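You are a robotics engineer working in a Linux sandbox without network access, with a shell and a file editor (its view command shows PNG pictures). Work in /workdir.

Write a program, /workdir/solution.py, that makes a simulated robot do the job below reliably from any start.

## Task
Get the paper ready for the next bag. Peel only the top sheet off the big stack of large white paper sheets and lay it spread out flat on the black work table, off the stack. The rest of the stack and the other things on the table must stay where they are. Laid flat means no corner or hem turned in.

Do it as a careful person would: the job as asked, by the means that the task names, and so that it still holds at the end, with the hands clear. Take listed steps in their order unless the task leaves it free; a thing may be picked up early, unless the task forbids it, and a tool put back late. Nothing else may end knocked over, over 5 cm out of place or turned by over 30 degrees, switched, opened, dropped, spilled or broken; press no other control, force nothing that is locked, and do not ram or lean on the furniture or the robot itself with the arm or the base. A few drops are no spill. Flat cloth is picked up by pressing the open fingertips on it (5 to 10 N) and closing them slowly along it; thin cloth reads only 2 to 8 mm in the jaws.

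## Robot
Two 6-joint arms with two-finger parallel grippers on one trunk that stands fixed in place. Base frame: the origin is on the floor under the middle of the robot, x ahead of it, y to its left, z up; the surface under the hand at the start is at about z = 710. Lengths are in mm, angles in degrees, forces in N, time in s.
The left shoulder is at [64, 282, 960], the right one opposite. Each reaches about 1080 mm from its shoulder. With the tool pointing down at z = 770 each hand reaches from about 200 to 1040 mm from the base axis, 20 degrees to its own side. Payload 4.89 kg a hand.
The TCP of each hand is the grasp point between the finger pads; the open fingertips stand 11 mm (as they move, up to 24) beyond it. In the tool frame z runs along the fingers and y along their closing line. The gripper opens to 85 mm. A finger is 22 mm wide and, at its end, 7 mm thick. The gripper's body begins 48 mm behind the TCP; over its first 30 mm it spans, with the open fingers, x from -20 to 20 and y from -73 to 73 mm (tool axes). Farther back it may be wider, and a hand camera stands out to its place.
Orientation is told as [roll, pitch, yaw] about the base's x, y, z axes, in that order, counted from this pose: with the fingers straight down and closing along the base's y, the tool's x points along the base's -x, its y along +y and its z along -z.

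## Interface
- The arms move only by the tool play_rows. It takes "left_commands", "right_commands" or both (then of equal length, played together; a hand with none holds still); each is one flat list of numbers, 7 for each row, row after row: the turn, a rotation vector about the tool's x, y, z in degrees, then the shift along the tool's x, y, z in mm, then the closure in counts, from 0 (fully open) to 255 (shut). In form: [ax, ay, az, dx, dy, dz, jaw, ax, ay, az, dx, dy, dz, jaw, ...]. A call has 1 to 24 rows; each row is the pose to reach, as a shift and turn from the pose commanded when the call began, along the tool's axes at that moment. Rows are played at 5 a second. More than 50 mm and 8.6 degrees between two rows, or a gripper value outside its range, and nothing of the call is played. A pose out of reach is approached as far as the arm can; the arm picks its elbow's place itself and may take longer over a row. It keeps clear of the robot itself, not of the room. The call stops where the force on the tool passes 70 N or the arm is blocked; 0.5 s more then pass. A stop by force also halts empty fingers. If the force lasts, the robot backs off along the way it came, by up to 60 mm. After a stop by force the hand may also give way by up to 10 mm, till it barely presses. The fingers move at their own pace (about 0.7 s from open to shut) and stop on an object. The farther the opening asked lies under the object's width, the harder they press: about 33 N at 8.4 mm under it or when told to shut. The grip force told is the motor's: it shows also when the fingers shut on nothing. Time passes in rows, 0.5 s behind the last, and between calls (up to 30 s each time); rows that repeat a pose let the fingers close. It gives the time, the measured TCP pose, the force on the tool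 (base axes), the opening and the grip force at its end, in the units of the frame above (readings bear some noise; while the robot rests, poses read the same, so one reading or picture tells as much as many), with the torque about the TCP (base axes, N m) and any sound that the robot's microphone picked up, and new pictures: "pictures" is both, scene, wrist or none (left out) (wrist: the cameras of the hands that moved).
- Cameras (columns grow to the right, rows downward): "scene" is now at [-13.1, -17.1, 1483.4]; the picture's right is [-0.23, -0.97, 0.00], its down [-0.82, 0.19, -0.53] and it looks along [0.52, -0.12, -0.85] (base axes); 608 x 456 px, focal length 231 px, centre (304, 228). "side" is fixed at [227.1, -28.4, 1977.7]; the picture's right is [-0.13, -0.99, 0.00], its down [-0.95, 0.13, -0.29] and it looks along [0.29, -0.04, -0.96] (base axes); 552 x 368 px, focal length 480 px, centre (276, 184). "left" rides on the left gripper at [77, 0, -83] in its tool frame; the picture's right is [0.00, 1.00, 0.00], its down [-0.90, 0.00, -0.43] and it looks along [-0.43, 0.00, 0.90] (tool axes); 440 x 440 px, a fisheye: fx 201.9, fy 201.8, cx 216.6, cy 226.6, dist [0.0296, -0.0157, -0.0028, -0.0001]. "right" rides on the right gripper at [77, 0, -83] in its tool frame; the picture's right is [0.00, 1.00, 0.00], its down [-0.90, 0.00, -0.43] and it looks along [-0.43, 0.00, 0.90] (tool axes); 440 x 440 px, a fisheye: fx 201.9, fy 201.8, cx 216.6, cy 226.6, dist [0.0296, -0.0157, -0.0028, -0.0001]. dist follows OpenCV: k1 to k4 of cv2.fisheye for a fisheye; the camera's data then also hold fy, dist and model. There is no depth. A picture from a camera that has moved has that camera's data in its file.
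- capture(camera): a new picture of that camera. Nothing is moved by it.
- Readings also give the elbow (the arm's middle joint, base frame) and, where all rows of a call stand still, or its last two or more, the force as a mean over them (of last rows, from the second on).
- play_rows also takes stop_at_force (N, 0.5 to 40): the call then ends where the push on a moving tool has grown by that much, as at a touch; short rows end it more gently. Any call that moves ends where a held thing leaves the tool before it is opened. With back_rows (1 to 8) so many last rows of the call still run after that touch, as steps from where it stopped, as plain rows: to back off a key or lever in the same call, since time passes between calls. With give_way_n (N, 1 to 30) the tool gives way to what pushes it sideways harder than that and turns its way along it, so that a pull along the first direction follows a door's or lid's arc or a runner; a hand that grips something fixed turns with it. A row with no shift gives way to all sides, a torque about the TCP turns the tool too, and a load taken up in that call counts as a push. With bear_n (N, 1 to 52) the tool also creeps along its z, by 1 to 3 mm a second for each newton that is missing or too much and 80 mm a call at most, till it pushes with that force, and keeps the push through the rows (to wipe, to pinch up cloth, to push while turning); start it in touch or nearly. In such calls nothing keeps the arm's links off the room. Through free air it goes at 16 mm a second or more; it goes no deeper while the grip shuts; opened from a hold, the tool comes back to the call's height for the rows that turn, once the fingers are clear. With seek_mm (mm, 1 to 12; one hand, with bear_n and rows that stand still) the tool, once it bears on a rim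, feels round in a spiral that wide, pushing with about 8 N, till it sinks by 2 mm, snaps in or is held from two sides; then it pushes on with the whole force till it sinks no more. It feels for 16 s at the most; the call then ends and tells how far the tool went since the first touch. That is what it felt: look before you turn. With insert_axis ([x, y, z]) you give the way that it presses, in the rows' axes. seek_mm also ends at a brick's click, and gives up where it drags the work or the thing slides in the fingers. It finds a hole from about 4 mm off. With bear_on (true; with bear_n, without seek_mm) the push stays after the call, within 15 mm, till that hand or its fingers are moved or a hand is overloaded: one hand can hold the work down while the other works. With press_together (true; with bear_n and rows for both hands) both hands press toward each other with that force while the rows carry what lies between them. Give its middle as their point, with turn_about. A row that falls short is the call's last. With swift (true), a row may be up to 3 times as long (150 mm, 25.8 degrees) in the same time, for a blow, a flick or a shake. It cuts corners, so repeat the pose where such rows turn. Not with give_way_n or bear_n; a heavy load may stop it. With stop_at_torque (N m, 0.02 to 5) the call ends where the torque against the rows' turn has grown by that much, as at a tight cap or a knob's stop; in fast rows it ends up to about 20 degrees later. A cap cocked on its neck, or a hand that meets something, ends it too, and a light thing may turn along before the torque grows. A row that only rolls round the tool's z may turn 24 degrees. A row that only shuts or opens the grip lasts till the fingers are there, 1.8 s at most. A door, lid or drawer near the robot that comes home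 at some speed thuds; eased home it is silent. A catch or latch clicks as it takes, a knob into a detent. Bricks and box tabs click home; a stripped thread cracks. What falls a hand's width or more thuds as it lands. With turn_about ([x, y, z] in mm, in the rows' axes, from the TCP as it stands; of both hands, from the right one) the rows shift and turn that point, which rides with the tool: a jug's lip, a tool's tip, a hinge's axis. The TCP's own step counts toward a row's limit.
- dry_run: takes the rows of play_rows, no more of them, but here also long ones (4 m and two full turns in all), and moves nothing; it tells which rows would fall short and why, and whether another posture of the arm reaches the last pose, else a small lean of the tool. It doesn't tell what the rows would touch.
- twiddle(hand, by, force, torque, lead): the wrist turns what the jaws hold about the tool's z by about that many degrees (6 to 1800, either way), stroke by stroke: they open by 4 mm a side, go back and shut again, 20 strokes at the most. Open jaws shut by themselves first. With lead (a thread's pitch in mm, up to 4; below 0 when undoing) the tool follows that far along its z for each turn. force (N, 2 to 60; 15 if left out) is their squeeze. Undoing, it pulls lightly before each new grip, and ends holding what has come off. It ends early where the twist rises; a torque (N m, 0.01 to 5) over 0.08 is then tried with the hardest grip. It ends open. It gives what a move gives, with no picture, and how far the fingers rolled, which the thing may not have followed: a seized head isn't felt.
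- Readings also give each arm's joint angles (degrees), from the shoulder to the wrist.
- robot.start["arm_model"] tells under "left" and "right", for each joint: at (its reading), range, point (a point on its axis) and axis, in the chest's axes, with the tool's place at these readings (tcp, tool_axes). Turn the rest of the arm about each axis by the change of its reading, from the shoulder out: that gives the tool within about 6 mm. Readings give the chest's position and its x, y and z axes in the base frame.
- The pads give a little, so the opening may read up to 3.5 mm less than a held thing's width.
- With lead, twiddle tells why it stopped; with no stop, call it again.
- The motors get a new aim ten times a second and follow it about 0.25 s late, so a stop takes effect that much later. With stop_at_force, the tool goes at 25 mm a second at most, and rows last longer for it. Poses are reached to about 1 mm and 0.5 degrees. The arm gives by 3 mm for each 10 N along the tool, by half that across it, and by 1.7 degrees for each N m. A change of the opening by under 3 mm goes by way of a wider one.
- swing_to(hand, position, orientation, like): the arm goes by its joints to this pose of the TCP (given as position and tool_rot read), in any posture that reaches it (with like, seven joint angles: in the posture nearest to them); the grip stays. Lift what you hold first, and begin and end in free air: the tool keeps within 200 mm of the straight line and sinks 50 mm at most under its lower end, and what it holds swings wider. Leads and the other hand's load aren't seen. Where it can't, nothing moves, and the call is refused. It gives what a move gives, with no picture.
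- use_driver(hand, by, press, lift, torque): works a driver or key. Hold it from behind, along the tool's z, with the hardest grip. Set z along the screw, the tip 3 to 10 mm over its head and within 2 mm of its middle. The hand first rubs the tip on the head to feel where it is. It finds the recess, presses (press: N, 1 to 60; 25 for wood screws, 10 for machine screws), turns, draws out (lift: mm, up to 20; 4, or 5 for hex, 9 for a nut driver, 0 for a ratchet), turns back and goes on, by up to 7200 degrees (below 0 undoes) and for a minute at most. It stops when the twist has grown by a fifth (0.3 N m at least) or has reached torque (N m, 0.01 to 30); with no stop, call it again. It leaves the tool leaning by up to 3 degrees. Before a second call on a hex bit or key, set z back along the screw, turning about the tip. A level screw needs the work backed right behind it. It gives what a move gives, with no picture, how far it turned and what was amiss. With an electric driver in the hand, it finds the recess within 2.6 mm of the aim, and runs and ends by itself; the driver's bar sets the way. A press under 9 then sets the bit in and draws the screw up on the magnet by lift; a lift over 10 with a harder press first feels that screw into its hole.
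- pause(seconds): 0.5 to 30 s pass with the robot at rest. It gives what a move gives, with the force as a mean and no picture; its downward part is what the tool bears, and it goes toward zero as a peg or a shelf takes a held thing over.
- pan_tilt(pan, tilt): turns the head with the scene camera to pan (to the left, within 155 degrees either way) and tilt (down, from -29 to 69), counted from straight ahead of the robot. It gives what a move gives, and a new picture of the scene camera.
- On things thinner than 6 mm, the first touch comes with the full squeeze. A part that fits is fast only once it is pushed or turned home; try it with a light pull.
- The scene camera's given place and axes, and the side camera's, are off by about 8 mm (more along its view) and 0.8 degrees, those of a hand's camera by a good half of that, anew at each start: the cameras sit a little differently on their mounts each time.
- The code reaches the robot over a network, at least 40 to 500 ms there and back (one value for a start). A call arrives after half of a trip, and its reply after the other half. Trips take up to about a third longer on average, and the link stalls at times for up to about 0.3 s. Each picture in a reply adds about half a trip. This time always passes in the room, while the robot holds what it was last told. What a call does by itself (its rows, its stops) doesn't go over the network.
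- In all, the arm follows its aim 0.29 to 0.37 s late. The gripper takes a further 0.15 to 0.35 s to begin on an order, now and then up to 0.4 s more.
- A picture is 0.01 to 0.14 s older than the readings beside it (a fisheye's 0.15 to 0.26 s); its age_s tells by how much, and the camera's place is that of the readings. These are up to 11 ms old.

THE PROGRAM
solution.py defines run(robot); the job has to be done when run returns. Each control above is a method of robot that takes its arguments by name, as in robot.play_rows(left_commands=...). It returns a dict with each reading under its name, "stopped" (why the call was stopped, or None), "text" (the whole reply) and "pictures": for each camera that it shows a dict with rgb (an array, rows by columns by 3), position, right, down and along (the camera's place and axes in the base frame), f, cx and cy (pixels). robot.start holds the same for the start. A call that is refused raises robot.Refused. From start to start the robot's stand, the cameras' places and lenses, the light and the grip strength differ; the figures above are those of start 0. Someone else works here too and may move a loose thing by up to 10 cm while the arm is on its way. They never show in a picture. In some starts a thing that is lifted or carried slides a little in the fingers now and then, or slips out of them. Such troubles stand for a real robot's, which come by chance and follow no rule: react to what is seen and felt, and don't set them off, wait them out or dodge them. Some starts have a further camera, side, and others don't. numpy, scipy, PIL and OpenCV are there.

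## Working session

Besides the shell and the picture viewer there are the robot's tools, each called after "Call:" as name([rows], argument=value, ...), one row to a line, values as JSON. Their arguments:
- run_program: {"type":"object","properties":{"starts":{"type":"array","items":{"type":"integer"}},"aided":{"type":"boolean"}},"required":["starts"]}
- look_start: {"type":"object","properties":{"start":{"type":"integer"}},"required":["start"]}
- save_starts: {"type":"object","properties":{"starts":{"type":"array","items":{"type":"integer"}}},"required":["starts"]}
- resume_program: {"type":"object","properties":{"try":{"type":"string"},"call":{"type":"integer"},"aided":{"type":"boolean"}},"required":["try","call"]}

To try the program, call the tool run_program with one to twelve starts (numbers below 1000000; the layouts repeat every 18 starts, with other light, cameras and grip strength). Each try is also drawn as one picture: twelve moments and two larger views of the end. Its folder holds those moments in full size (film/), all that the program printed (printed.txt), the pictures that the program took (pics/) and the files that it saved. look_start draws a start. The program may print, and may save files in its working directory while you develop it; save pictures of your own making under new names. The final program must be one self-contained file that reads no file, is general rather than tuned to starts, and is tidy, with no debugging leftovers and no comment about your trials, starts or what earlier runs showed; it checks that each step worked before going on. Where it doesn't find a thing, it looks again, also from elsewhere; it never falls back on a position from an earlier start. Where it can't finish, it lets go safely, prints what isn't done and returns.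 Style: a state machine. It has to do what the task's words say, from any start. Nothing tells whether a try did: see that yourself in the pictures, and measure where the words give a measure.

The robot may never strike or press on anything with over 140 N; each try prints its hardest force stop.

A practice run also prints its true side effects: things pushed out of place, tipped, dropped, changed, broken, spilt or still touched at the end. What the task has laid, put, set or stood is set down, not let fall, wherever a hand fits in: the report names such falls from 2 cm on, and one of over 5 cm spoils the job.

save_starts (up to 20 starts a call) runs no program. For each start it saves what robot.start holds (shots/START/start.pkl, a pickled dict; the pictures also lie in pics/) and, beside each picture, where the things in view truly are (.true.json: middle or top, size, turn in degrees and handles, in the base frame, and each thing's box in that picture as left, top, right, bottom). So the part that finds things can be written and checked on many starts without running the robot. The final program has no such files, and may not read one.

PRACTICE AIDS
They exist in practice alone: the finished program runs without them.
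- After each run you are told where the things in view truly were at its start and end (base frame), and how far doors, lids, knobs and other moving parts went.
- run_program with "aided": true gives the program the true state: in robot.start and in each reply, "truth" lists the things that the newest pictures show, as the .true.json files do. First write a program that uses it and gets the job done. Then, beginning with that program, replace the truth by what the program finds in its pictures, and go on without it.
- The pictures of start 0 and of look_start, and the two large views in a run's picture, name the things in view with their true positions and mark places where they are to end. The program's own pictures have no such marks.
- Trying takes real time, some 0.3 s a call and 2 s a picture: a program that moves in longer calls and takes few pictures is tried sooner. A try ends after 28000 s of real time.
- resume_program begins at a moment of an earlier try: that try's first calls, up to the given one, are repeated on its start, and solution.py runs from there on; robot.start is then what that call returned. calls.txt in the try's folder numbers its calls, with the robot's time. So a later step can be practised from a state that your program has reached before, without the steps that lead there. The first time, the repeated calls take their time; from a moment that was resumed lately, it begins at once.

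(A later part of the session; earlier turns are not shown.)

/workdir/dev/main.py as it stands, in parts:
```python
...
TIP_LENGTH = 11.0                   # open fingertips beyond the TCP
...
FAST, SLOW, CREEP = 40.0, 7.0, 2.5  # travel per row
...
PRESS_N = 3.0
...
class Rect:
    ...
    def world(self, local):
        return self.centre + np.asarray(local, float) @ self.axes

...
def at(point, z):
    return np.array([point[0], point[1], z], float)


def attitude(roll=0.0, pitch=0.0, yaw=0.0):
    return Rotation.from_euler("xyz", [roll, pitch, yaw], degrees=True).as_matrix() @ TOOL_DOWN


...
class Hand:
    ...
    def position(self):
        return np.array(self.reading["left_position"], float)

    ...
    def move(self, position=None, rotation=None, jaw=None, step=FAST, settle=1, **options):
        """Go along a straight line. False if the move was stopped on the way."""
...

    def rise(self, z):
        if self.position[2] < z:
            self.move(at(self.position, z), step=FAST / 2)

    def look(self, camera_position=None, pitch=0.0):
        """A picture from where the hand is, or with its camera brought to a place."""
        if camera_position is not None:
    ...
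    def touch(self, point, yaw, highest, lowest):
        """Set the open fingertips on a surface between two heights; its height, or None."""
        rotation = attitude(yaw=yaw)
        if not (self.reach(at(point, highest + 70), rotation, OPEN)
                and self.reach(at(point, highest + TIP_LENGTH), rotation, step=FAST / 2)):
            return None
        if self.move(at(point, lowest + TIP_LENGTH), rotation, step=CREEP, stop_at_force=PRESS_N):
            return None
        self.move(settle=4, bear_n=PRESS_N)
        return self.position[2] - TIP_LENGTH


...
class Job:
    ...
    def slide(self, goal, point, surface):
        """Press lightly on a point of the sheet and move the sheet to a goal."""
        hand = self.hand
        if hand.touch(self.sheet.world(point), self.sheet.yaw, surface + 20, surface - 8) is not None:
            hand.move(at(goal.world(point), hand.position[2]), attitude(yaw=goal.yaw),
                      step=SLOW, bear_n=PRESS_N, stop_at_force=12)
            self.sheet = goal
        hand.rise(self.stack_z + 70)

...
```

Call:
run_program(starts=[0,1,2,3,4,5,6,7], aided=true)

```text
start 0: the program ran to its end; ended at 569 s after 369 calls; force stops 0; side effects: none; picture: runs/014_start0/film.png
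truly, at the start (base frame, mm): paper sheet middle [848.0, 258.0, 747.0]; black work table top [609.0, -100.0, 710.0], turned -90.0 degrees; unfinished paper bag middle [598.0, -235.0, 712.0]; clear plastic wrap middle [742.0, 261.0, 707.0]; wad of paper middle [841.0, 263.0, 737.0], turned -84.0 degrees; wad of paper middle [847.0, 257.0, 743.0], turned -85.0 degrees; wad of paper middle [844.0, 257.0, 730.0], turned -85.0 degrees; wad of paper middle [839.0, 262.0, 723.0], turned -84.0 degrees; wrapped wad of paper middle [842.0, 244.0, 714.0], turned -85.0 degrees; paper bag middle [772.0, -498.0, 790.0]; yellow card former middle [598.0, -108.0, 711.0], turned 0.0 degrees; paper bag middle [828.0, -507.0, 786.0], turned 83.0 degrees; paper bag middle [817.0, -505.0, 769.0], turned 81.0 degrees; paper bag middle [808.0, -528.0, 793.0]; paper bag middle [825.0, -513.0, 780.0], turned 84.0 degrees; paper bag middle [829.0, -512.0, 774.0], turned 83.0 degrees
truly, at the end (base frame, mm): paper sheet middle [859.0, 254.0, 746.0]; black work table top [609.0, -100.0, 710.0], turned -90.0 degrees; wad of paper middle [850.0, 256.0, 743.0], turned -86.0 degrees; wad of paper middle [843.0, 263.0, 737.0], turned -84.0 degrees; wad of paper middle [845.0, 257.0, 730.0], turned -85.0 degrees; wad of paper middle [840.0, 262.0, 723.0], turned -84.0 degrees; clear plastic wrap middle [742.0, 261.0, 707.0]; wrapped wad of paper middle [842.0, 244.0, 714.0], turned -85.0 degrees; unfinished paper bag middle [598.0, -235.0, 712.0]; paper bag middle [772.0, -498.0, 790.0]; yellow card former middle [598.0, -108.0, 711.0], turned 0.0 degrees; paper bag middle [828.0, -507.0, 786.0], turned 83.0 degrees; paper bag middle [817.0, -505.0, 769.0], turned 81.0 degrees; paper bag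 middle [808.0, -528.0, 793.0]; paper bag middle [825.0, -513.0, 780.0], turned 84.0 degrees; paper bag middle [829.0, -512.0, 774.0], turned 83.0 degrees
events {}

start 1: the program ran to its end; ended at 553 s after 369 calls; force stops 0; side effects: none; picture: runs/014_start1/film.png
truly, at the start (base frame, mm): paper sheet middle [898.0, 158.0, 747.0]; black work table top [659.0, -200.0, 710.0], turned -90.0 degrees; unfinished paper bag middle [648.0, -335.0, 712.0]; clear plastic wrap middle [792.0, 161.0, 707.0]; yellow card former middle [648.0, -207.0, 711.0], turned 0.0 degrees; wad of paper middle [897.0, 157.0, 743.0], turned -85.0 degrees; wad of paper middle [891.0, 163.0, 737.0], turned -84.0 degrees; wad of paper middle [894.0, 157.0, 730.0], turned -85.0 degrees; wad of paper middle [889.0, 162.0, 723.0], turned -84.0 degrees; paper bag middle [822.0, -598.0, 790.0]; wrapped wad of paper middle [891.0, 144.0, 714.0], turned -85.0 degrees; clear paste tub middle [934.0, -288.0, 745.0], turned -88.0 degrees; paper bag middle [878.0, -607.0, 786.0], turned 83.0 degrees; paper bag middle [867.0, -605.0, 769.0], turned 81.0 degrees; paper bag middle [858.0, -628.0, 793.0]; paper bag middle [875.0, -613.0, 780.0], turned 84.0 degrees
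truly, at the end (base frame, mm): paper sheet middle [907.0, 155.0, 746.0]; black work table top [659.0, -200.0, 710.0], turned -90.0 degrees; wad of paper middle [899.0, 156.0, 743.0], turned -86.0 degrees; wad of paper middle [893.0, 163.0, 737.0], turned -84.0 degrees; wad of paper middle [895.0, 157.0, 730.0], turned -85.0 degrees; wad of paper middle [890.0, 162.0, 723.0], turned -84.0 degrees; wrapped wad of paper middle [892.0, 144.0, 714.0], turned -85.0 degrees; clear plastic wrap middle [792.0, 161.0, 707.0]; unfinished paper bag middle [648.0, -335.0, 712.0]; yellow card former middle [648.0, -207.0, 711.0], turned 0.0 degrees; paper bag middle [822.0, -598.0, 790.0]; clear paste tub middle [934.0, -288.0, 745.0], turned -88.0 degrees; paper bag middle [878.0, -607.0, 786.0], turned 83.0 degrees; paper bag middle [867.0, -605.0, 769.0], turned 81.0 degrees; paper bag middle [858.0, -628.0, 793.0]; paper bag middle [875.0, -613.0, 780.0], turned 84.0 degrees
events {}

start 2: the program ran to its end; ended at 562 s after 369 calls; force stops 0; side effects: none; picture: runs/014_start2/film.png
truly, at the start (base frame, mm): paper sheet middle [848.0, 208.0, 747.0]; black work table top [609.0, -150.0, 710.0], turned -90.0 degrees; unfinished paper bag middle [598.0, -285.0, 712.0]; clear plastic wrap middle [742.0, 211.0, 707.0]; yellow card former middle [598.0, -158.0, 711.0], turned 0.0 degrees; wad of paper middle [847.0, 207.0, 743.0], turned -85.0 degrees; wad of paper middle [841.0, 213.0, 737.0], turned -84.0 degrees; paper bag middle [772.0, -548.0, 790.0]; wad of paper middle [844.0, 207.0, 730.0], turned -85.0 degrees; wad of paper middle [839.0, 212.0, 723.0], turned -84.0 degrees; clear paste tub middle [884.0, -238.0, 745.0], turned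 -88.0 degrees; wrapped wad of paper middle [842.0, 194.0, 714.0], turned -85.0 degrees; paper bag middle [828.0, -557.0, 786.0], turned 83.0 degrees; paper bag middle [817.0, -555.0, 769.0], turned 81.0 degrees; paper bag middle [808.0, -578.0, 793.0]; paper bag middle [825.0, -563.0, 780.0], turned 84.0 degrees
truly, at the end (base frame, mm): paper sheet middle [856.0, 205.0, 746.0]; black work table top [609.0, -150.0, 710.0], turned -90.0 degrees; wad of paper middle [849.0, 206.0, 743.0], turned -86.0 degrees; wad of paper middle [842.0, 213.0, 737.0], turned -84.0 degrees; wad of paper middle [845.0, 207.0, 730.0], turned -85.0 degrees; wad of paper middle [839.0, 212.0, 723.0], turned -84.0 degrees; wrapped wad of paper middle [842.0, 194.0, 714.0], turned -85.0 degrees; clear plastic wrap middle [742.0, 211.0, 707.0]; unfinished paper bag middle [598.0, -285.0, 712.0]; yellow card former middle [598.0, -158.0, 711.0], turned 0.0 degrees; paper bag middle [772.0, -548.0, 790.0]; clear paste tub middle [884.0, -238.0, 745.0], turned -88.0 degrees; paper bag middle [828.0, -557.0, 786.0], turned 83.0 degrees; paper bag middle [817.0, -555.0, 769.0], turned 81.0 degrees; paper bag middle [808.0, -578.0, 793.0]; paper bag middle [825.0, -563.0, 780.0], turned 84.0 degrees
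events {}

start 3: the program ran to its end; ended at 583 s after 369 calls; force stops 1, the hardest at 70 N; side effects: none; picture: runs/014_start3/film.png
truly, at the start (base frame, mm): paper sheet middle [848.0, 258.0, 747.0]; black work table top [609.0, -100.0, 710.0], turned -90.0 degrees; unfinished paper bag middle [598.0, -235.0, 712.0]; clear plastic wrap middle [742.0, 261.0, 707.0]; wad of paper middle [841.0, 263.0, 737.0], turned -84.0 degrees; wad of paper middle [847.0, 257.0, 743.0], turned -85.0 degrees; wad of paper middle [844.0, 257.0, 730.0], turned -85.0 degrees; wad of paper middle [839.0, 262.0, 723.0], turned -84.0 degrees; yellow card former middle [598.0, -108.0, 711.0], turned 0.0 degrees; paper bag middle [772.0, -498.0, 790.0]; wrapped wad of paper middle [842.0, 244.0, 714.0], turned -85.0 degrees; bamboo paste brush middle [518.0, -535.0, 715.0], turned 88.0 degrees; paper bag middle [828.0, -507.0, 786.0], turned 83.0 degrees; paper bag middle [817.0, -505.0, 769.0], turned 81.0 degrees; paper bag middle [808.0, -528.0, 793.0]; paper bag middle [829.0, -512.0, 774.0], turned 83.0 degrees
truly, at the end (base frame, mm): paper sheet middle [860.0, 253.0, 746.0]; black work table top [609.0, -100.0, 710.0], turned -90.0 degrees; wad of paper middle [850.0, 256.0, 743.0], turned -86.0 degrees; wad of paper middle [843.0, 262.0, 737.0], turned -84.0 degrees; wad of paper middle [845.0, 257.0, 730.0], turned -85.0 degrees; wad of paper middle [840.0, 262.0, 723.0], turned -84.0 degrees; clear plastic wrap middle [742.0, 261.0, 707.0]; wrapped wad of paper middle [842.0, 244.0, 714.0], turned -85.0 degrees; unfinished paper bag middle [598.0, -235.0, 712.0]; yellow card former middle [598.0, -108.0, 711.0], turned 0.0 degrees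; paper bag middle [772.0, -498.0, 790.0]; bamboo paste brush middle [518.0, -535.0, 715.0], turned 88.0 degrees; paper bag middle [828.0, -507.0, 786.0], turned 83.0 degrees; paper bag middle [817.0, -505.0, 769.0], turned 81.0 degrees; paper bag middle [808.0, -528.0, 793.0]; paper bag middle [829.0, -512.0, 774.0], turned 83.0 degrees
events {False: 1}

start 4: the program ran to its end; ended at 563 s after 369 calls; force stops 1, the hardest at 70 N; side effects: none; picture: runs/014_start4/film.png
truly, at the start (base frame, mm): paper sheet middle [898.0, 158.0, 747.0]; black work table top [659.0, -200.0, 710.0], turned -90.0 degrees; clear plastic wrap middle [792.0, 161.0, 707.0]; unfinished paper bag middle [648.0, -335.0, 712.0]; wad of paper middle [891.0, 163.0, 737.0], turned -84.0 degrees; paper bag middle [822.0, -598.0, 790.0]; wad of paper middle [897.0, 157.0, 743.0], turned -85.0 degrees; wad of paper middle [894.0, 157.0, 730.0], turned -85.0 degrees; wad of paper middle [889.0, 162.0, 723.0], turned -84.0 degrees; wrapped wad of paper middle [892.0, 144.0, 714.0], turned -85.0 degrees; paper bag middle [878.0, -607.0, 786.0], turned 83.0 degrees; paper bag middle [858.0, -628.0, 793.0]; paper bag middle [867.0, -605.0, 769.0], turned 81.0 degrees; paper bag middle [875.0, -613.0, 780.0], turned 84.0 degrees; yellow card former middle [648.0, -208.0, 711.0], turned 0.0 degrees; paper bag middle [879.0, -612.0, 774.0], turned 83.0 degrees
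truly, at the end (base frame, mm): paper sheet middle [912.0, 150.0, 746.0]; black work table top [659.0, -200.0, 710.0], turned -90.0 degrees; wad of paper middle [900.0, 156.0, 743.0], turned -86.0 degrees; wad of paper middle [893.0, 162.0, 737.0], turned -84.0 degrees; wad of paper middle [895.0, 156.0, 730.0], turned -85.0 degrees; wad of paper middle [890.0, 162.0, 723.0], turned -84.0 degrees; clear plastic wrap middle [792.0, 161.0, 707.0]; wrapped wad of paper middle [892.0, 144.0, 714.0], turned -85.0 degrees; unfinished paper bag middle [648.0, -335.0, 712.0]; paper bag middle [822.0, -598.0, 790.0]; paper bag middle [878.0, -607.0, 786.0], turned 83.0 degrees; paper bag middle [858.0, -628.0, 793.0]; paper bag middle [867.0, -605.0, 769.0], turned 81.0 degrees; paper bag middle [875.0, -613.0, 780.0], turned 84.0 degrees; paper bag middle [879.0, -612.0, 774.0], turned 83.0 degrees; yellow card former middle [648.0, -208.0, 711.0], turned 0.0 degrees
events {True: 1}

start 5: the program ran to its end; ended at 577 s after 369 calls; force stops 0; side effects: none; picture: runs/014_start5/film.png
truly, at the start (base frame, mm): paper sheet middle [848.0, 208.0, 747.0]; black work table top [609.0, -150.0, 710.0], turned -90.0 degrees; wad of paper middle [847.0, 207.0, 743.0], turned -85.0 degrees; wad of paper middle [841.0, 213.0, 737.0], turned -84.0 degrees; clear plastic wrap middle [742.0, 211.0, 707.0]; wad of paper middle [844.0, 207.0, 730.0], turned -85.0 degrees; wad of paper middle [839.0, 212.0, 723.0], turned -84.0 degrees; wrapped wad of paper middle [842.0, 194.0, 714.0], turned -85.0 degrees; unfinished paper bag middle [598.0, -285.0, 712.0]; paper bag middle [772.0, -548.0, 790.0]; clear paste tub middle [884.0, -238.0, 745.0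], turned -88.0 degrees; yellow card former middle [598.0, -158.0, 711.0], turned 0.0 degrees; paper bag middle [828.0, -557.0, 786.0], turned 83.0 degrees; paper bag middle [817.0, -555.0, 769.0], turned 81.0 degrees; paper bag middle [808.0, -578.0, 793.0]; paper bag middle [820.0, -567.0, 758.0], turned 82.0 degrees
truly, at the end (base frame, mm): paper sheet middle [861.0, 206.0, 746.0]; black work table top [609.0, -150.0, 710.0], turned -90.0 degrees; wad of paper middle [849.0, 207.0, 743.0], turned -86.0 degrees; wad of paper middle [843.0, 213.0, 737.0], turned -84.0 degrees; wad of paper middle [845.0, 207.0, 730.0], turned -85.0 degrees; wad of paper middle [840.0, 212.0, 723.0], turned -84.0 degrees; wrapped wad of paper middle [842.0, 194.0, 714.0], turned -85.0 degrees; clear plastic wrap middle [742.0, 211.0, 707.0]; unfinished paper bag middle [598.0, -285.0, 712.0]; clear paste tub middle [884.0, -238.0, 745.0], turned -88.0 degrees; paper bag middle [772.0, -548.0, 790.0]; yellow card former middle [598.0, -158.0, 711.0], turned 0.0 degrees; paper bag middle [828.0, -557.0, 786.0], turned 83.0 degrees; paper bag middle [817.0, -555.0, 769.0], turned 81.0 degrees; paper bag middle [808.0, -578.0, 793.0]; paper bag middle [820.0, -567.0, 758.0], turned 82.0 degrees
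events {}

start 6: the program ran to its end; ended at 636 s after 369 calls; force stops 0; side effects: none; picture: runs/014_start6/film.png
truly, at the start (base frame, mm): paper sheet middle [848.0, 258.0, 747.0]; black work table top [609.0, -100.0, 710.0], turned -90.0 degrees; unfinished paper bag middle [598.0, -235.0, 712.0]; clear plastic wrap middle [742.0, 261.0, 707.0]; clear paste tub middle [884.0, -188.0, 745.0], turned -88.0 degrees; yellow card former middle [598.0, -108.0, 711.0], turned 0.0 degrees; paper bag middle [772.0, -498.0, 790.0]; wad of paper middle [847.0, 257.0, 743.0], turned -85.0 degrees; wad of paper middle [841.0, 263.0, 737.0], turned -84.0 degrees; wad of paper middle [844.0, 257.0, 730.0], turned -85.0 degrees; wad of paper middle [839.0, 262.0, 723.0], turned -84.0 degrees; wrapped wad of paper middle [842.0, 244.0, 714.0], turned -85.0 degrees; paper bag middle [828.0, -507.0, 786.0], turned 83.0 degrees; paper bag middle [817.0, -505.0, 769.0], turned 81.0 degrees; paper bag middle [825.0, -513.0, 780.0], turned 84.0 degrees; paper bag middle [808.0, -528.0, 793.0]
truly, at the end (base frame, mm): paper sheet middle [869.0, 180.0, 745.0]; black work table top [609.0, -100.0, 710.0], turned -90.0 degrees; wad of paper middle [850.0, 256.0, 743.0], turned -86.0 degrees; wad of paper middle [843.0, 263.0, 737.0], turned -84.0 degrees; wad of paper middle [845.0, 257.0, 730.0], turned -85.0 degrees; wad of paper middle [840.0, 262.0, 723.0], turned -84.0 degrees; wrapped wad of paper middle [842.0, 244.0, 714.0], turned -85.0 degrees; clear plastic wrap middle [742.0, 261.0, 707.0]; unfinished paper bag middle [598.0, -235.0, 712.0]; clear paste tub middle [884.0, -188.0, 745.0], turned -88.0 degrees; yellow card former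 middle [598.0, -108.0, 711.0], turned 0.0 degrees; paper bag middle [772.0, -498.0, 790.0]; paper bag middle [828.0, -507.0, 786.0], turned 83.0 degrees; paper bag middle [817.0, -505.0, 769.0], turned 81.0 degrees; paper bag middle [825.0, -513.0, 780.0], turned 84.0 degrees; paper bag middle [808.0, -528.0, 793.0]
events {}

start 7: the program ran to its end; ended at 582 s after 369 calls; force stops 0; side effects: none; picture: runs/014_start7/film.png
truly, at the start (base frame, mm): paper sheet middle [898.0, 158.0, 747.0]; black work table top [659.0, -200.0, 710.0], turned -90.0 degrees; unfinished paper bag middle [648.0, -335.0, 712.0]; yellow card former middle [648.0, -207.0, 711.0], turned 0.0 degrees; paper bag middle [822.0, -598.0, 790.0]; clear paste tub middle [934.0, -288.0, 745.0], turned -88.0 degrees; paper bag middle [878.0, -607.0, 786.0], turned 83.0 degrees; paper bag middle [867.0, -605.0, 769.0], turned 81.0 degrees; paper bag middle [875.0, -613.0, 780.0], turned 84.0 degrees; paper bag middle [858.0, -628.0, 793.0]; paper bag middle [879.0, -612.0, 774.0], turned 83.0 degrees; paper bag middle [865.0, -615.0, 763.0], turned 83.0 degrees; paper bag middle [870.0, -617.0, 758.0], turned 82.0 degrees; paper bag middle [864.0, -627.0, 746.0], turned 86.0 degrees; paper bag middle [871.0, -629.0, 752.0], turned 86.0 degrees; paper bag middle [862.0, -630.0, 741.0], turned 85.0 degrees
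truly, at the end (base frame, mm): paper sheet middle [907.0, 157.0, 746.0]; black work table top [659.0, -200.0, 710.0], turned -90.0 degrees; wad of paper middle [900.0, 156.0, 743.0], turned -86.0 degrees; wad of paper middle [893.0, 163.0, 737.0], turned -84.0 degrees; wad of paper middle [895.0, 157.0, 730.0], turned -85.0 degrees; wad of paper middle [890.0, 162.0, 723.0], turned -84.0 degrees; wrapped wad of paper middle [892.0, 144.0, 714.0], turned -85.0 degrees; clear plastic wrap middle [792.0, 161.0, 707.0]; unfinished paper bag middle [648.0, -335.0, 712.0]; yellow card former middle [648.0, -207.0, 711.0], turned 0.0 degrees; paper bag middle [822.0, -598.0, 790.0]; clear paste tub middle [934.0, -288.0, 745.0], turned -88.0 degrees; paper bag middle [878.0, -607.0, 786.0], turned 83.0 degrees; paper bag middle [867.0, -605.0, 769.0], turned 81.0 degrees; paper bag middle [875.0, -613.0, 780.0], turned 84.0 degrees; paper bag middle [858.0, -628.0, 793.0]
events {}
```

```bash
cd /workdir && cp dev/main.py solution.py && for s in 3 4; do echo == $s; grep -B1 -A0 "| True |" runs/014_start$s/log.txt | cut -c1-700; grep -A90 "| True |" runs/014_start$s/log.txt | grep -E "^(clock|left_position|left_contact|left_mean|left_moment|left_grip|stop)" | cut -c1-200; done
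```

```text
== 3
70 | 1 | False | 411.4 [780.6, 279.2, 757.7] F[-0.2, 0.2, -0.1] M[0.0, -0.02, 0.03] stopped in row 7 (left hand): the force on the tool changed by as much as was asked; the commanded pose now lies on the row's line, as far along as the tool got | 413.2 [779.9, 278.8, 757.6] F[1.0, 0.7, 3.0] M[0.0, 0.01, 0.0] None | 414.3 [779.5, 278.8, 794.9] F[0.0, -0.2, 0.0] M[0.0, 0.0, 0.02] None
71 | 2 | True | 417.6 [803.6, 260.8, 756.5] F[0.3, 0.6, 0.8] M[0.02, 0.04, 0.03] stopped in row 8 (left hand): the force on the tool changed by as much as was asked; the commanded pose now lies on the row's line, as far along as the tool got | 418.5 [803.9, 260.9, 758.0] F[0.5, -0.7, 0.5] M[0.0, -0.02, -0.03] stopped in row 2 (left hand): the force on the tool passed its limit at 70 N (the readings are from after the stop); the commanded pose is now the measured one
clock: 415.5
left_position: [803.3, 260.4, 768.6]
left_contact_force: [0.3, 0.5, -0.3]
left_moment: [-0.03, -0.02, -0.04]
left_grip_width: 85.6
clock: 417.6
left_position: [803.6, 260.8, 756.5]
left_contact_force: [0.3, 0.6, 0.8]
left_moment: [0.02, 0.04, 0.03]
left_grip_width: 85.6
stopped in row 8 (left hand): the force on the tool changed by as much as was asked; the commanded pose now lies on the row's line, as far along as the tool got
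clock: 418.5
left_position: [803.9, 260.9, 758.0]
left_contact_force: [0.5, -0.7, 0.5]
left_moment: [0.0, -0.02, -0.03]
left_grip_width: 85.6
stops so far: 1, the hardest at 70 N
stopped in row 2 (left hand): the force on the tool passed its limit at 70 N (the readings are from after the stop); the commanded pose is now the measured one
== 4
65 | 2 | False | 370.1 [854.7, 141.6, 757.7] F[0.0, 1.1, 0.6] M[-0.05, 0.03, 0.02] stopped in row 6 (left hand): the force on the tool changed by as much as was asked; the commanded pose now lies on the row's line, as far along as the tool got | 371.2 [854.4, 141.7, 796.2] F[0.1, 0.4, 0.1] M[0.0, 0.01, -0.03] None
66 | 0 | True | 374.2 [836.8, 158.3, 757.4] F[-0.2, 0.6, -0.4] M[-0.02, -0.02, -0.02] stopped in row 7 (left hand): the force on the tool changed by as much as was asked; the commanded pose now lies on the row's line, as far along as the tool got | 375.9 [836.8, 158.1, 756.6] F[-1.3, 0.4, 2.8] M[-0.03, 0.01, -0.01] None | 376.9 [836.8, 158.3, 757.8] F[-0.9, 0.8, 1.1] M[-0.07, 0.02, -0.02] stopped in row 2 (left hand): the force on the tool passed its limit at 70 N (the readings are from after the stop); the commanded pose is now the measured one
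clock: 372.3
left_position: [834.0, 158.2, 767.9]
left_contact_force: [-0.4, -0.4, -0.4]
left_moment: [-0.04, -0.01, 0.03]
left_grip_width: 84.9
clock: 374.2
left_position: [836.8, 158.3, 757.4]
left_contact_force: [-0.2, 0.6, -0.4]
left_moment: [-0.02, -0.02, -0.02]
left_grip_width: 84.9
stopped in row 7 (left hand): the force on the tool changed by as much as was asked; the commanded pose now lies on the row's line, as far along as the tool got
clock: 375.9
left_position: [836.8, 158.1, 756.6]
left_contact_force: [-1.3, 0.4, 2.8]
left_mean force: [-0.81, 0.18, 2.54]
left_moment: [-0.03, 0.01, -0.01]
left_grip_width: 84.9
clock: 376.9
left_position: [836.8, 158.3, 757.8]
left_contact_force: [-0.9, 0.8, 1.1]
left_moment: [-0.07, 0.02, -0.02]
left_grip_width: 84.9
stops so far: 1, the hardest at 70 N
stopped in row 2 (left hand): the force on the tool passed its limit at 70 N (the readings are from after the stop); the commanded pose is now the measured one
```

```bash
cd /workdir && python3 - <<'EOF'
import re,numpy as np,glob
for d in sorted(glob.glob('runs/014_start*')):
    F=[];Z=[]
    for l in open(d+'/log.txt'):
        p=l.split(' | ')
        if len(p)<5: continue
        fs=[eval(m) for m in re.findall(r'F(\[[^\]]*\])',l)]
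        ps=[eval(m) for m in re.findall(r'\d (\[[^\]]*\]) F',l)]
        F.append(max(np.linalg.norm(f) for f in fs)); Z.append(ps[0][2])
    F=np.array(F);Z=np.array(Z)
    print(d,len(F),'force at call ends: median %.1f max %.1f'%(np.median(F),F.max()),'touch z %.1f..%.1f'%(Z.min(),Z.max()),np.where(F>12)[0])
EOF
```

```text
runs/014_start0 100 force at call ends: median 2.6 max 4.9 touch z 757.4..758.0 []
runs/014_start1 100 force at call ends: median 2.5 max 7.4 touch z 757.4..758.1 []
runs/014_start2 100 force at call ends: median 2.4 max 5.6 touch z 757.4..758.0 []
runs/014_start3 100 force at call ends: median 2.4 max 4.9 touch z 756.5..758.0 []
runs/014_start4 100 force at call ends: median 2.5 max 5.3 touch z 756.9..758.0 []
runs/014_start5 100 force at call ends: median 2.5 max 5.0 touch z 757.5..758.0 []
runs/014_start6 100 force at call ends: median 2.6 max 6.1 touch z 757.5..758.2 []
runs/014_start7 100 force at call ends: median 2.4 max 5.0 touch z 756.6..758.1 []
```

View /workdir/runs/014_start6/film.png

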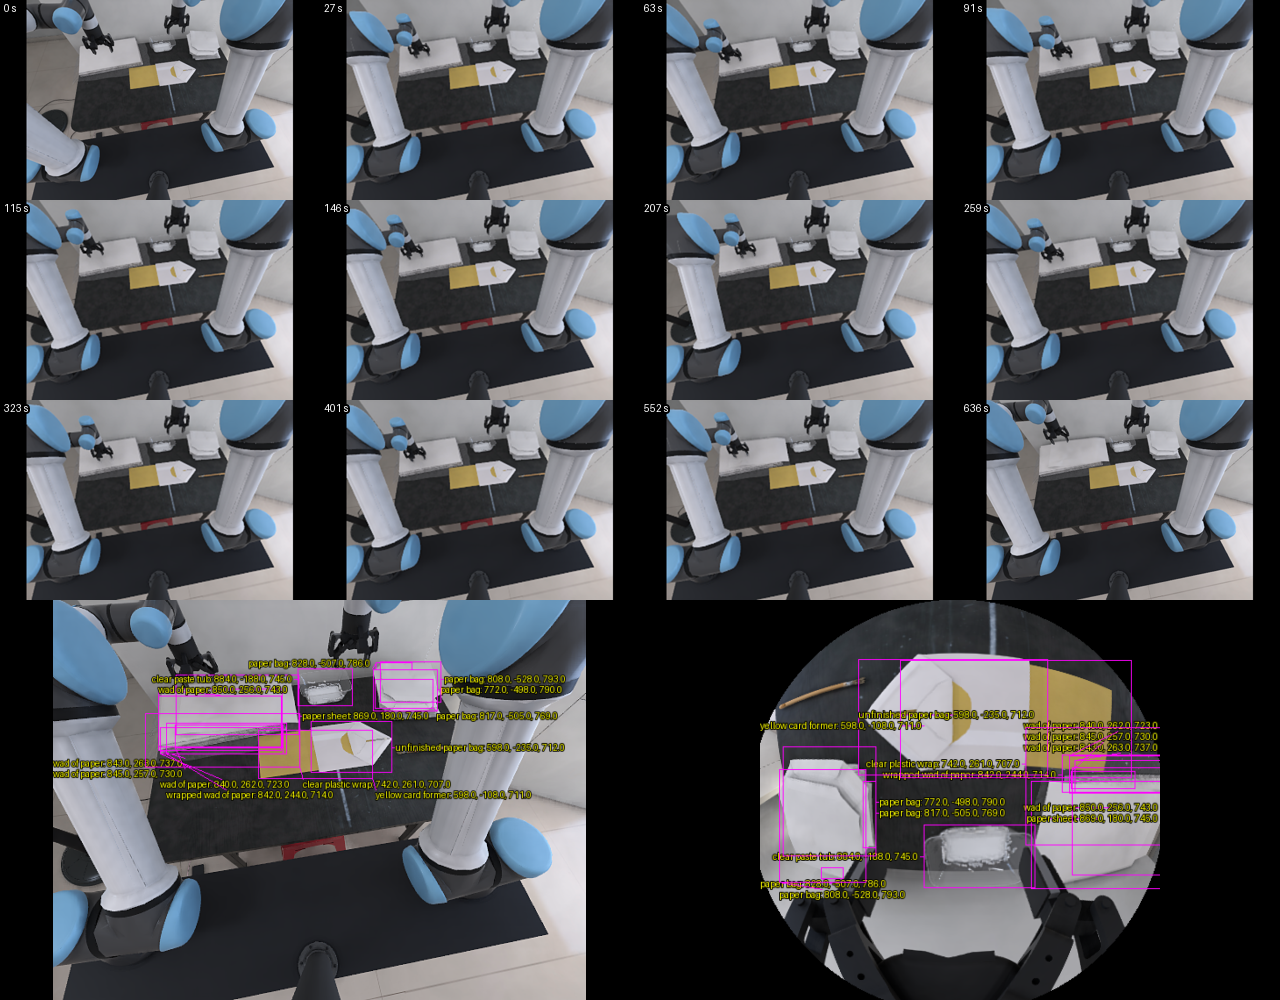

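```bash
cd /workdir && python3 - <<'EOF'
import glob
from PIL import Image,ImageDraw
fs=sorted(glob.glob('runs/014_start6/film/*.png'))
print(Image.open(fs[0]).size)
M=Image.new('RGB',(1500,1120))
for i,f in enumerate(fs):
    im=Image.open(f).convert('RGB'); W,H=im.size
    c=im.crop((int(W*.2),int(H*.1),int(W*.55),int(H*.42))).resize((500,280),Image.LANCZOS)
    ImageDraw.Draw(c).text((4,4),f.split('/')[-1],fill=(255,0,0)); M.paste(c,((i%3)*500,(i//3)*280))
M.save('v1.png')
import re,numpy as np
for l in open('runs/014_start6/log.txt'):
    p=l.split(' | ')
    ps=[eval(m) for m in re.findall(r'\d (\[[^\]]*\]) F',l)]
    fs=[eval(m) for m in re.findall(r'F(\[[^\]]*\])',l)]
    if np.linalg.norm(fs[-1])>1.7 or min(q[2] for q in ps)<757.1 or np.linalg.norm(fs[-2])>5: print(p[0],p[3][:6],ps,fs)
EOF
```

```text
(640, 400)
37 238.1  [[790.9, 260.1, 757.6], [790.7, 260.0, 757.5], [790.0, 259.9, 795.3]] [[-0.1, 0.0, 1.6], [-1.2, 1.3, 5.8], [-0.1, 0.4, -0.3]]
64 407.3  [[773.0, 355.8, 757.5], [772.6, 355.7, 756.6], [771.2, 354.9, 793.9]] [[0.2, 0.3, -0.1], [-1.4, -0.2, 4.2], [0.2, -0.4, 0.8]]
79 504.6  [[769.3, 339.6, 757.7], [769.2, 339.7, 756.6], [767.7, 339.5, 794.8]] [[-0.3, 0.3, 0.5], [-1.2, -0.4, 3.9], [-0.3, -0.6, -0.8]]
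```

View /workdir/v1.png

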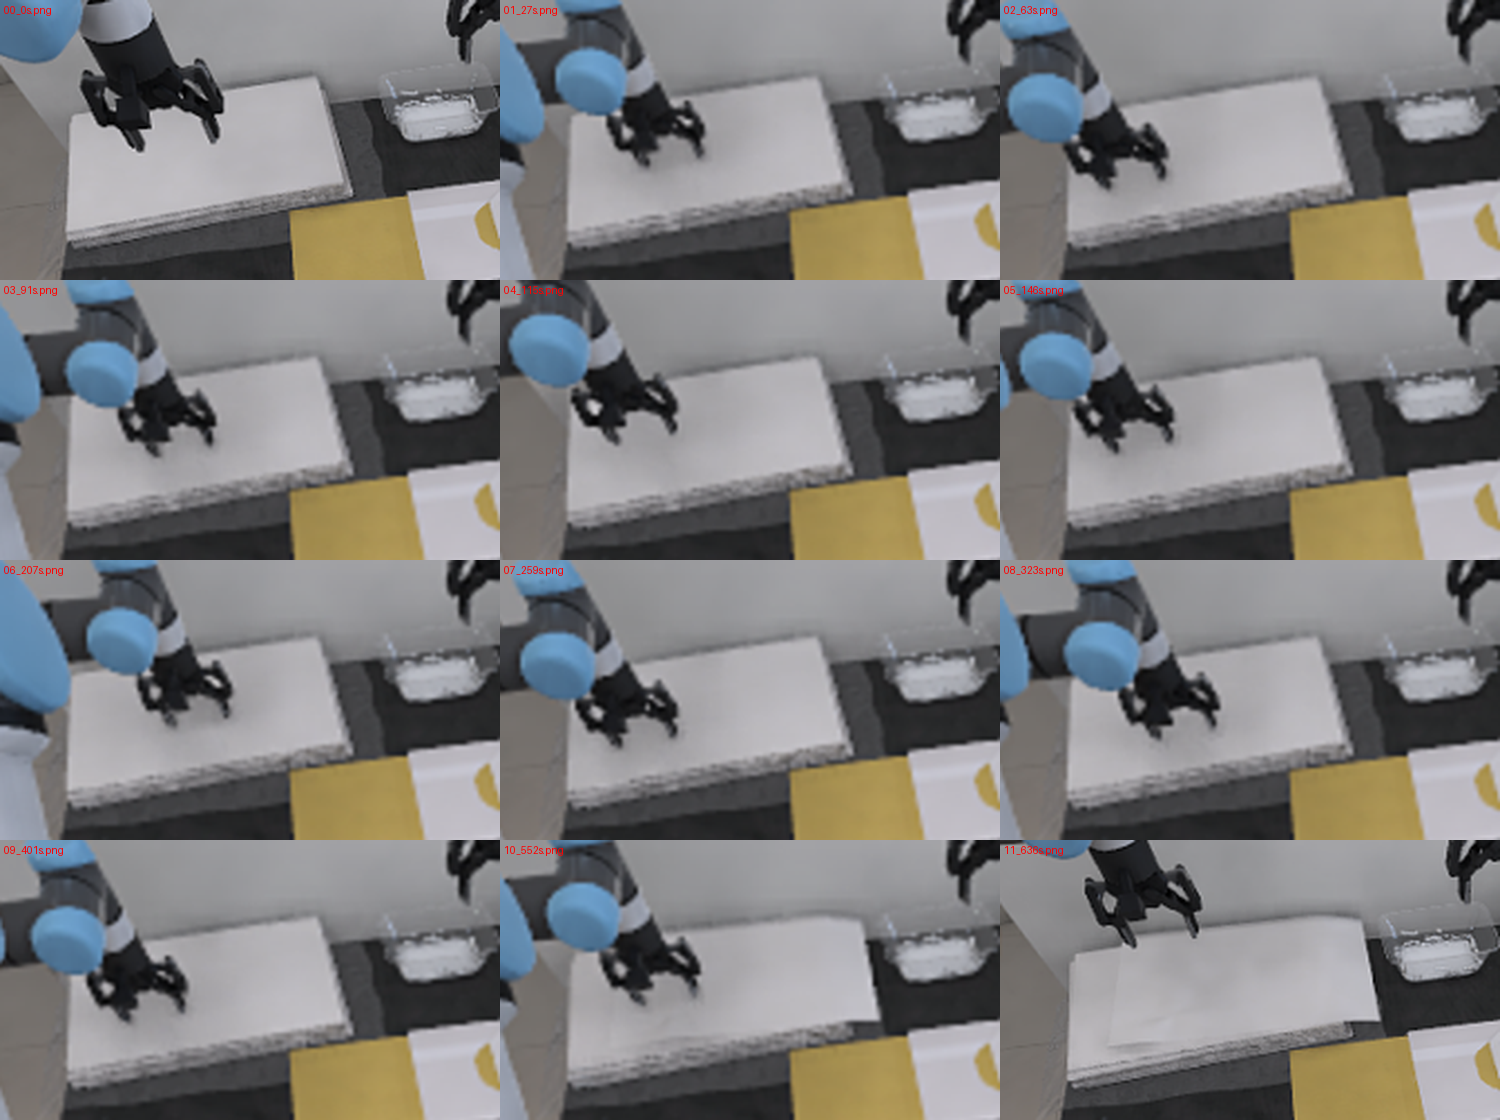

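```bash
cd /workdir && python3 - <<'EOF'
import re,numpy as np,glob
C={0:(848,258),1:(898,158),2:(848,208)}
a=np.radians(5);A=np.array([[np.cos(a),np.sin(a)],[-np.sin(a),np.cos(a)]])
allz=[]
for d in sorted(glob.glob('runs/014_start*')):
    s=int(d[-1])
    for l in open(d+'/log.txt'):
        p=l.split(' | ')
        if len(p)<5: continue
        ps=[eval(m) for m in re.findall(r'\d (\[[^\]]*\]) F',l)]
        z=[q[2] for q in ps[:-1]]; allz.append(min(z))
        if min(z)<757.15: print(s,p[0],'bear' if p[1]!='2' else 'nobear',p[2],z,((np.array(ps[0][:2])-C[s%3])@A.T).round(), re.findall(r'row \d+',l)[:1])
print(np.histogram(allz,bins=np.arange(756.35,758.3,0.1)))
EOF
```

```text
3 71 nobear True [756.5] [-44.   7.] ['row 8']
4 36 bear False [756.9, 756.8] [-73.  83.] ['row 7']
4 66 bear True [757.4, 756.6] [-61.   6.] ['row 7']
4 79 bear False [757.2, 756.7] [-42. 100.] ['row 7']
6 64 bear False [757.5, 756.6] [-66. 104.] ['row 7']
6 79 bear False [757.7, 756.6] [-71.  88.] ['row 7']
7 98 nobear False [756.6] [-60. -17.] ['row 8']
(array([  0,   1,   4,   1,   1,   0,   0,   0,   0,   6,  32, 153, 263,
       215,  88,  28,   7,   1,   0]), array([756.35, 756.45, 756.55, 756.65, 756.75, 756.85, 756.95, 757.05,
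       757.15, 757.25, 757.35, 757.45, 757.55, 757.65, 757.75, 757.85,
       757.95, 758.05, 758.15, 758.25]))
```

```bash
cd /workdir && python3 - <<'EOF'
p='dev/main.py'
s=open(p).read()
old='''    def rise(self, z):
        if self.position[2] < z:
            self.move(at(self.position, z), step=FAST / 2)
'''
new='''    def rise(self, z):
        """Go straight up to a height, carrying on after a stop."""
        for _ in range(3):
            if self.position[2] >= z or self.move(at(self.position, z), step=FAST / 2):
                break
'''
assert old in s; s=s.replace(old,new)
old='''        self.move(settle=4, bear_n=PRESS_N)
        return self.position[2] - TIP_LENGTH
'''
assert old in s; s=s.replace(old,'''        return self.position[2] - TIP_LENGTH
''')
old='''            hand.move(at(goal.world(point), hand.position[2]), attitude(yaw=goal.yaw),
'''
assert old in s; s=s.replace(old,'''            hand.move(settle=2, bear_n=PRESS_N)
'''+old)
open(p,'w').write(s)
EOF
cat dev/main.py dev/dbg.py > solution.py
```

```text
(no output)
```

Call:
run_program(starts=[0,1,2], aided=true)

```text
start 0: the program ran to its end; ended at 96 s after 42 calls; force stops 0; side effects: none; picture: runs/015_start0/film.png
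truly, at the start (base frame, mm): paper sheet middle [848.0, 258.0, 747.0]; black work table top [609.0, -100.0, 710.0], turned -90.0 degrees; unfinished paper bag middle [598.0, -235.0, 712.0]; clear plastic wrap middle [742.0, 261.0, 707.0]; wad of paper middle [841.0, 263.0, 737.0], turned -84.0 degrees; wad of paper middle [847.0, 257.0, 743.0], turned -85.0 degrees; wad of paper middle [844.0, 257.0, 730.0], turned -85.0 degrees; wad of paper middle [839.0, 262.0, 723.0], turned -84.0 degrees; wrapped wad of paper middle [842.0, 244.0, 714.0], turned -85.0 degrees; paper bag middle [772.0, -498.0, 790.0]; yellow card former middle [598.0, -108.0, 711.0], turned 0.0 degrees; paper bag middle [828.0, -507.0, 786.0], turned 83.0 degrees; paper bag middle [817.0, -505.0, 769.0], turned 81.0 degrees; paper bag middle [808.0, -528.0, 793.0]; paper bag middle [825.0, -513.0, 780.0], turned 84.0 degrees; paper bag middle [829.0, -512.0, 774.0], turned 83.0 degrees
truly, at the end (base frame, mm): paper sheet middle [415.0, 231.0, 710.0]; black work table top [609.0, -100.0, 710.0], turned -90.0 degrees; unfinished paper bag middle [598.0, -235.0, 712.0]; paper bag middle [772.0, -498.0, 790.0]; yellow card former middle [598.0, -108.0, 711.0], turned 0.0 degrees; paper bag middle [828.0, -507.0, 786.0], turned 83.0 degrees; paper bag middle [817.0, -505.0, 769.0], turned 81.0 degrees; paper bag middle [808.0, -528.0, 793.0]; paper bag middle [829.0, -512.0, 774.0], turned 83.0 degrees; clear paste tub middle [884.0, -188.0, 745.0], turned -88.0 degrees; bamboo paste brush middle [518.0, -535.0, 715.0], turned 88.0 degrees; paper bag middle [814.0, -527.0, 746.0], turned 86.0 degrees; paper bag middle [812.0, -530.0, 741.0], turned 85.0 degrees; paper bag middle [810.0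, -529.0, 735.0], turned 84.0 degrees; paper bag middle [808.0, -532.0, 730.0], turned 84.0 degrees; paper bag middle [810.0, -544.0, 724.0], turned 87.0 degrees
Done: the top sheet lies flat on the table, off the stack.

start 1: the program ran to its end; ended at 93 s after 42 calls; force stops 0; side effects: none; picture: runs/015_start1/film.png
truly, at the start (base frame, mm): paper sheet middle [898.0, 158.0, 747.0]; black work table top [659.0, -200.0, 710.0], turned -90.0 degrees; unfinished paper bag middle [648.0, -335.0, 712.0]; clear plastic wrap middle [792.0, 161.0, 707.0]; yellow card former middle [648.0, -207.0, 711.0], turned 0.0 degrees; wad of paper middle [897.0, 157.0, 743.0], turned -85.0 degrees; wad of paper middle [891.0, 163.0, 737.0], turned -84.0 degrees; wad of paper middle [894.0, 157.0, 730.0], turned -85.0 degrees; wad of paper middle [889.0, 162.0, 723.0], turned -84.0 degrees; paper bag middle [822.0, -598.0, 790.0]; wrapped wad of paper middle [891.0, 144.0, 714.0], turned -85.0 degrees; clear paste tub middle [934.0, -288.0, 745.0], turned -88.0 degrees; paper bag middle [878.0, -607.0, 786.0], turned 83.0 degrees; paper bag middle [867.0, -605.0, 769.0], turned 81.0 degrees; paper bag middle [858.0, -628.0, 793.0]; paper bag middle [875.0, -613.0, 780.0], turned 84.0 degrees
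truly, at the end (base frame, mm): paper sheet middle [464.0, 129.0, 710.0]; black work table top [659.0, -200.0, 710.0], turned -90.0 degrees; unfinished paper bag middle [648.0, -335.0, 712.0]; yellow card former middle [648.0, -207.0, 711.0], turned 0.0 degrees; paper bag middle [822.0, -598.0, 790.0]; clear paste tub middle [934.0, -288.0, 745.0], turned -88.0 degrees; paper bag middle [878.0, -607.0, 786.0], turned 83.0 degrees; paper bag middle [867.0, -605.0, 769.0], turned 81.0 degrees; paper bag middle [858.0, -628.0, 793.0]; paper bag middle [879.0, -612.0, 774.0], turned 83.0 degrees; paper bag middle [864.0, -627.0, 746.0], turned 86.0 degrees; paper bag middle [862.0, -630.0, 741.0], turned 85.0 degrees; paper bag middle [860.0, -629.0, 735.0], turned 84.0 degrees; bamboo paste brush middle [568.0, -635.0, 715.0], turned 88.0 degrees; paper bag middle [858.0, -632.0, 730.0], turned 84.0 degrees; paper bag middle [860.0, -643.0, 724.0], turned 87.0 degrees
Done: the top sheet lies flat on the table, off the stack.

start 2: the program ran to its end; ended at 94 s after 42 calls; force stops 0; side effects: none; picture: runs/015_start2/film.png
truly, at the start (base frame, mm): paper sheet middle [848.0, 208.0, 747.0]; black work table top [609.0, -150.0, 710.0], turned -90.0 degrees; unfinished paper bag middle [598.0, -285.0, 712.0]; clear plastic wrap middle [742.0, 211.0, 707.0]; yellow card former middle [598.0, -158.0, 711.0], turned 0.0 degrees; wad of paper middle [847.0, 207.0, 743.0], turned -85.0 degrees; wad of paper middle [841.0, 213.0, 737.0], turned -84.0 degrees; paper bag middle [772.0, -548.0, 790.0]; wad of paper middle [844.0, 207.0, 730.0], turned -85.0 degrees; wad of paper middle [839.0, 212.0, 723.0], turned -84.0 degrees; clear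 paste tub middle [884.0, -238.0, 745.0], turned -88.0 degrees; wrapped wad of paper middle [842.0, 194.0, 714.0], turned -85.0 degrees; paper bag middle [828.0, -557.0, 786.0], turned 83.0 degrees; paper bag middle [817.0, -555.0, 769.0], turned 81.0 degrees; paper bag middle [808.0, -578.0, 793.0]; paper bag middle [825.0, -563.0, 780.0], turned 84.0 degrees
truly, at the end (base frame, mm): paper sheet middle [416.0, 178.0, 710.0]; black work table top [609.0, -150.0, 710.0], turned -90.0 degrees; unfinished paper bag middle [598.0, -285.0, 712.0]; yellow card former middle [598.0, -158.0, 711.0], turned 0.0 degrees; paper bag middle [772.0, -548.0, 790.0]; clear paste tub middle [884.0, -238.0, 745.0], turned -88.0 degrees; paper bag middle [828.0, -557.0, 786.0], turned 83.0 degrees; paper bag middle [817.0, -555.0, 769.0], turned 81.0 degrees; paper bag middle [808.0, -578.0, 793.0]; paper bag middle [829.0, -562.0, 774.0], turned 83.0 degrees
Done: the top sheet lies flat on the table, off the stack.
```

```bash
cd /workdir && cp dev/main.py solution.py && grep -hE "measure_|free_edge|STOP|inspect" runs/015_start*/log.txt | cut -c1-170
```

```text
 20.0 measure_table sheetNone TRUE(848,258,5.0) z[747, 747, 747, 747] top747 tcp[538, 297, 1048] w85.1 (np.float64(710.0), '(249,495,-0.0|0x0)')
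 34.1 measure_stack sheet(847,259,4.8|298x461) TRUE(848,258,5.0) z[746, 746, 746, 746] top746 tcp[855, 389, 1008] w85.1 746.8
 46.8 free_edge     sheet(842,319,4.8|298x461) TRUE(844,317,4.9) z[746, 741, 741, 746] top746 tcp[803, 417, 817] w85.0 
 95.9 inspect       sheet(418,231,-0.2|295x462) TRUE(415,230,-0.0) z[711, 710, 710, 710] top711 tcp[706, 200, 1286] w85.1 
 19.2 measure_table sheetNone TRUE(898,158,5.0) z[747, 747, 747, 747] top747 tcp[571, 194, 1047] w85.4 (np.float64(709.9), '(299,393,-0.2|0x0)')
 33.0 measure_stack sheet(898,156,5.1|300x466) TRUE(898,158,5.0) z[746, 746, 746, 746] top746 tcp[904, 283, 1009] w85.4 746.7
 45.0 free_edge     sheet(892,216,5.1|300x466) TRUE(892,216,4.4) z[746, 741, 741, 746] top746 tcp[853, 316, 815] w85.4 
 92.7 inspect       sheet(467,127,-0.0|295x465) TRUE(464,130,0.1) z[711, 710, 710, 710] top711 tcp[705, 201, 1287] w85.2 
 19.1 measure_table sheetNone TRUE(848,208,5.0) z[747, 747, 747, 747] top747 tcp[524, 242, 1048] w85.0 (np.float64(709.9), '(248,446,0.2|0x0)')
 33.0 measure_stack sheet(846,215,5.0|293x453) TRUE(848,208,5.0) z[746, 746, 746, 746] top746 tcp[851, 345, 1012] w84.5 746.6
 45.2 free_edge     sheet(841,274,5.0|293x453) TRUE(842,265,4.9) z[746, 741, 742, 746] top746 tcp[804, 367, 816] w84.5 
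 93.8 inspect       sheet(419,183,0.4|291x457) TRUE(416,178,0.2) z[711, 710, 710, 710] top711 tcp[710, 196, 1285] w85.2 
```

```bash
cd /workdir && cmp dev/main.py solution.py && echo same && grep -nE "open\(|truth|log\(|INJECT|HOOK" solution.py
```

```text
same
156:    slope = np.hypot(*np.gradient(gaussian_filter(np.log(white), 1.0)))
```

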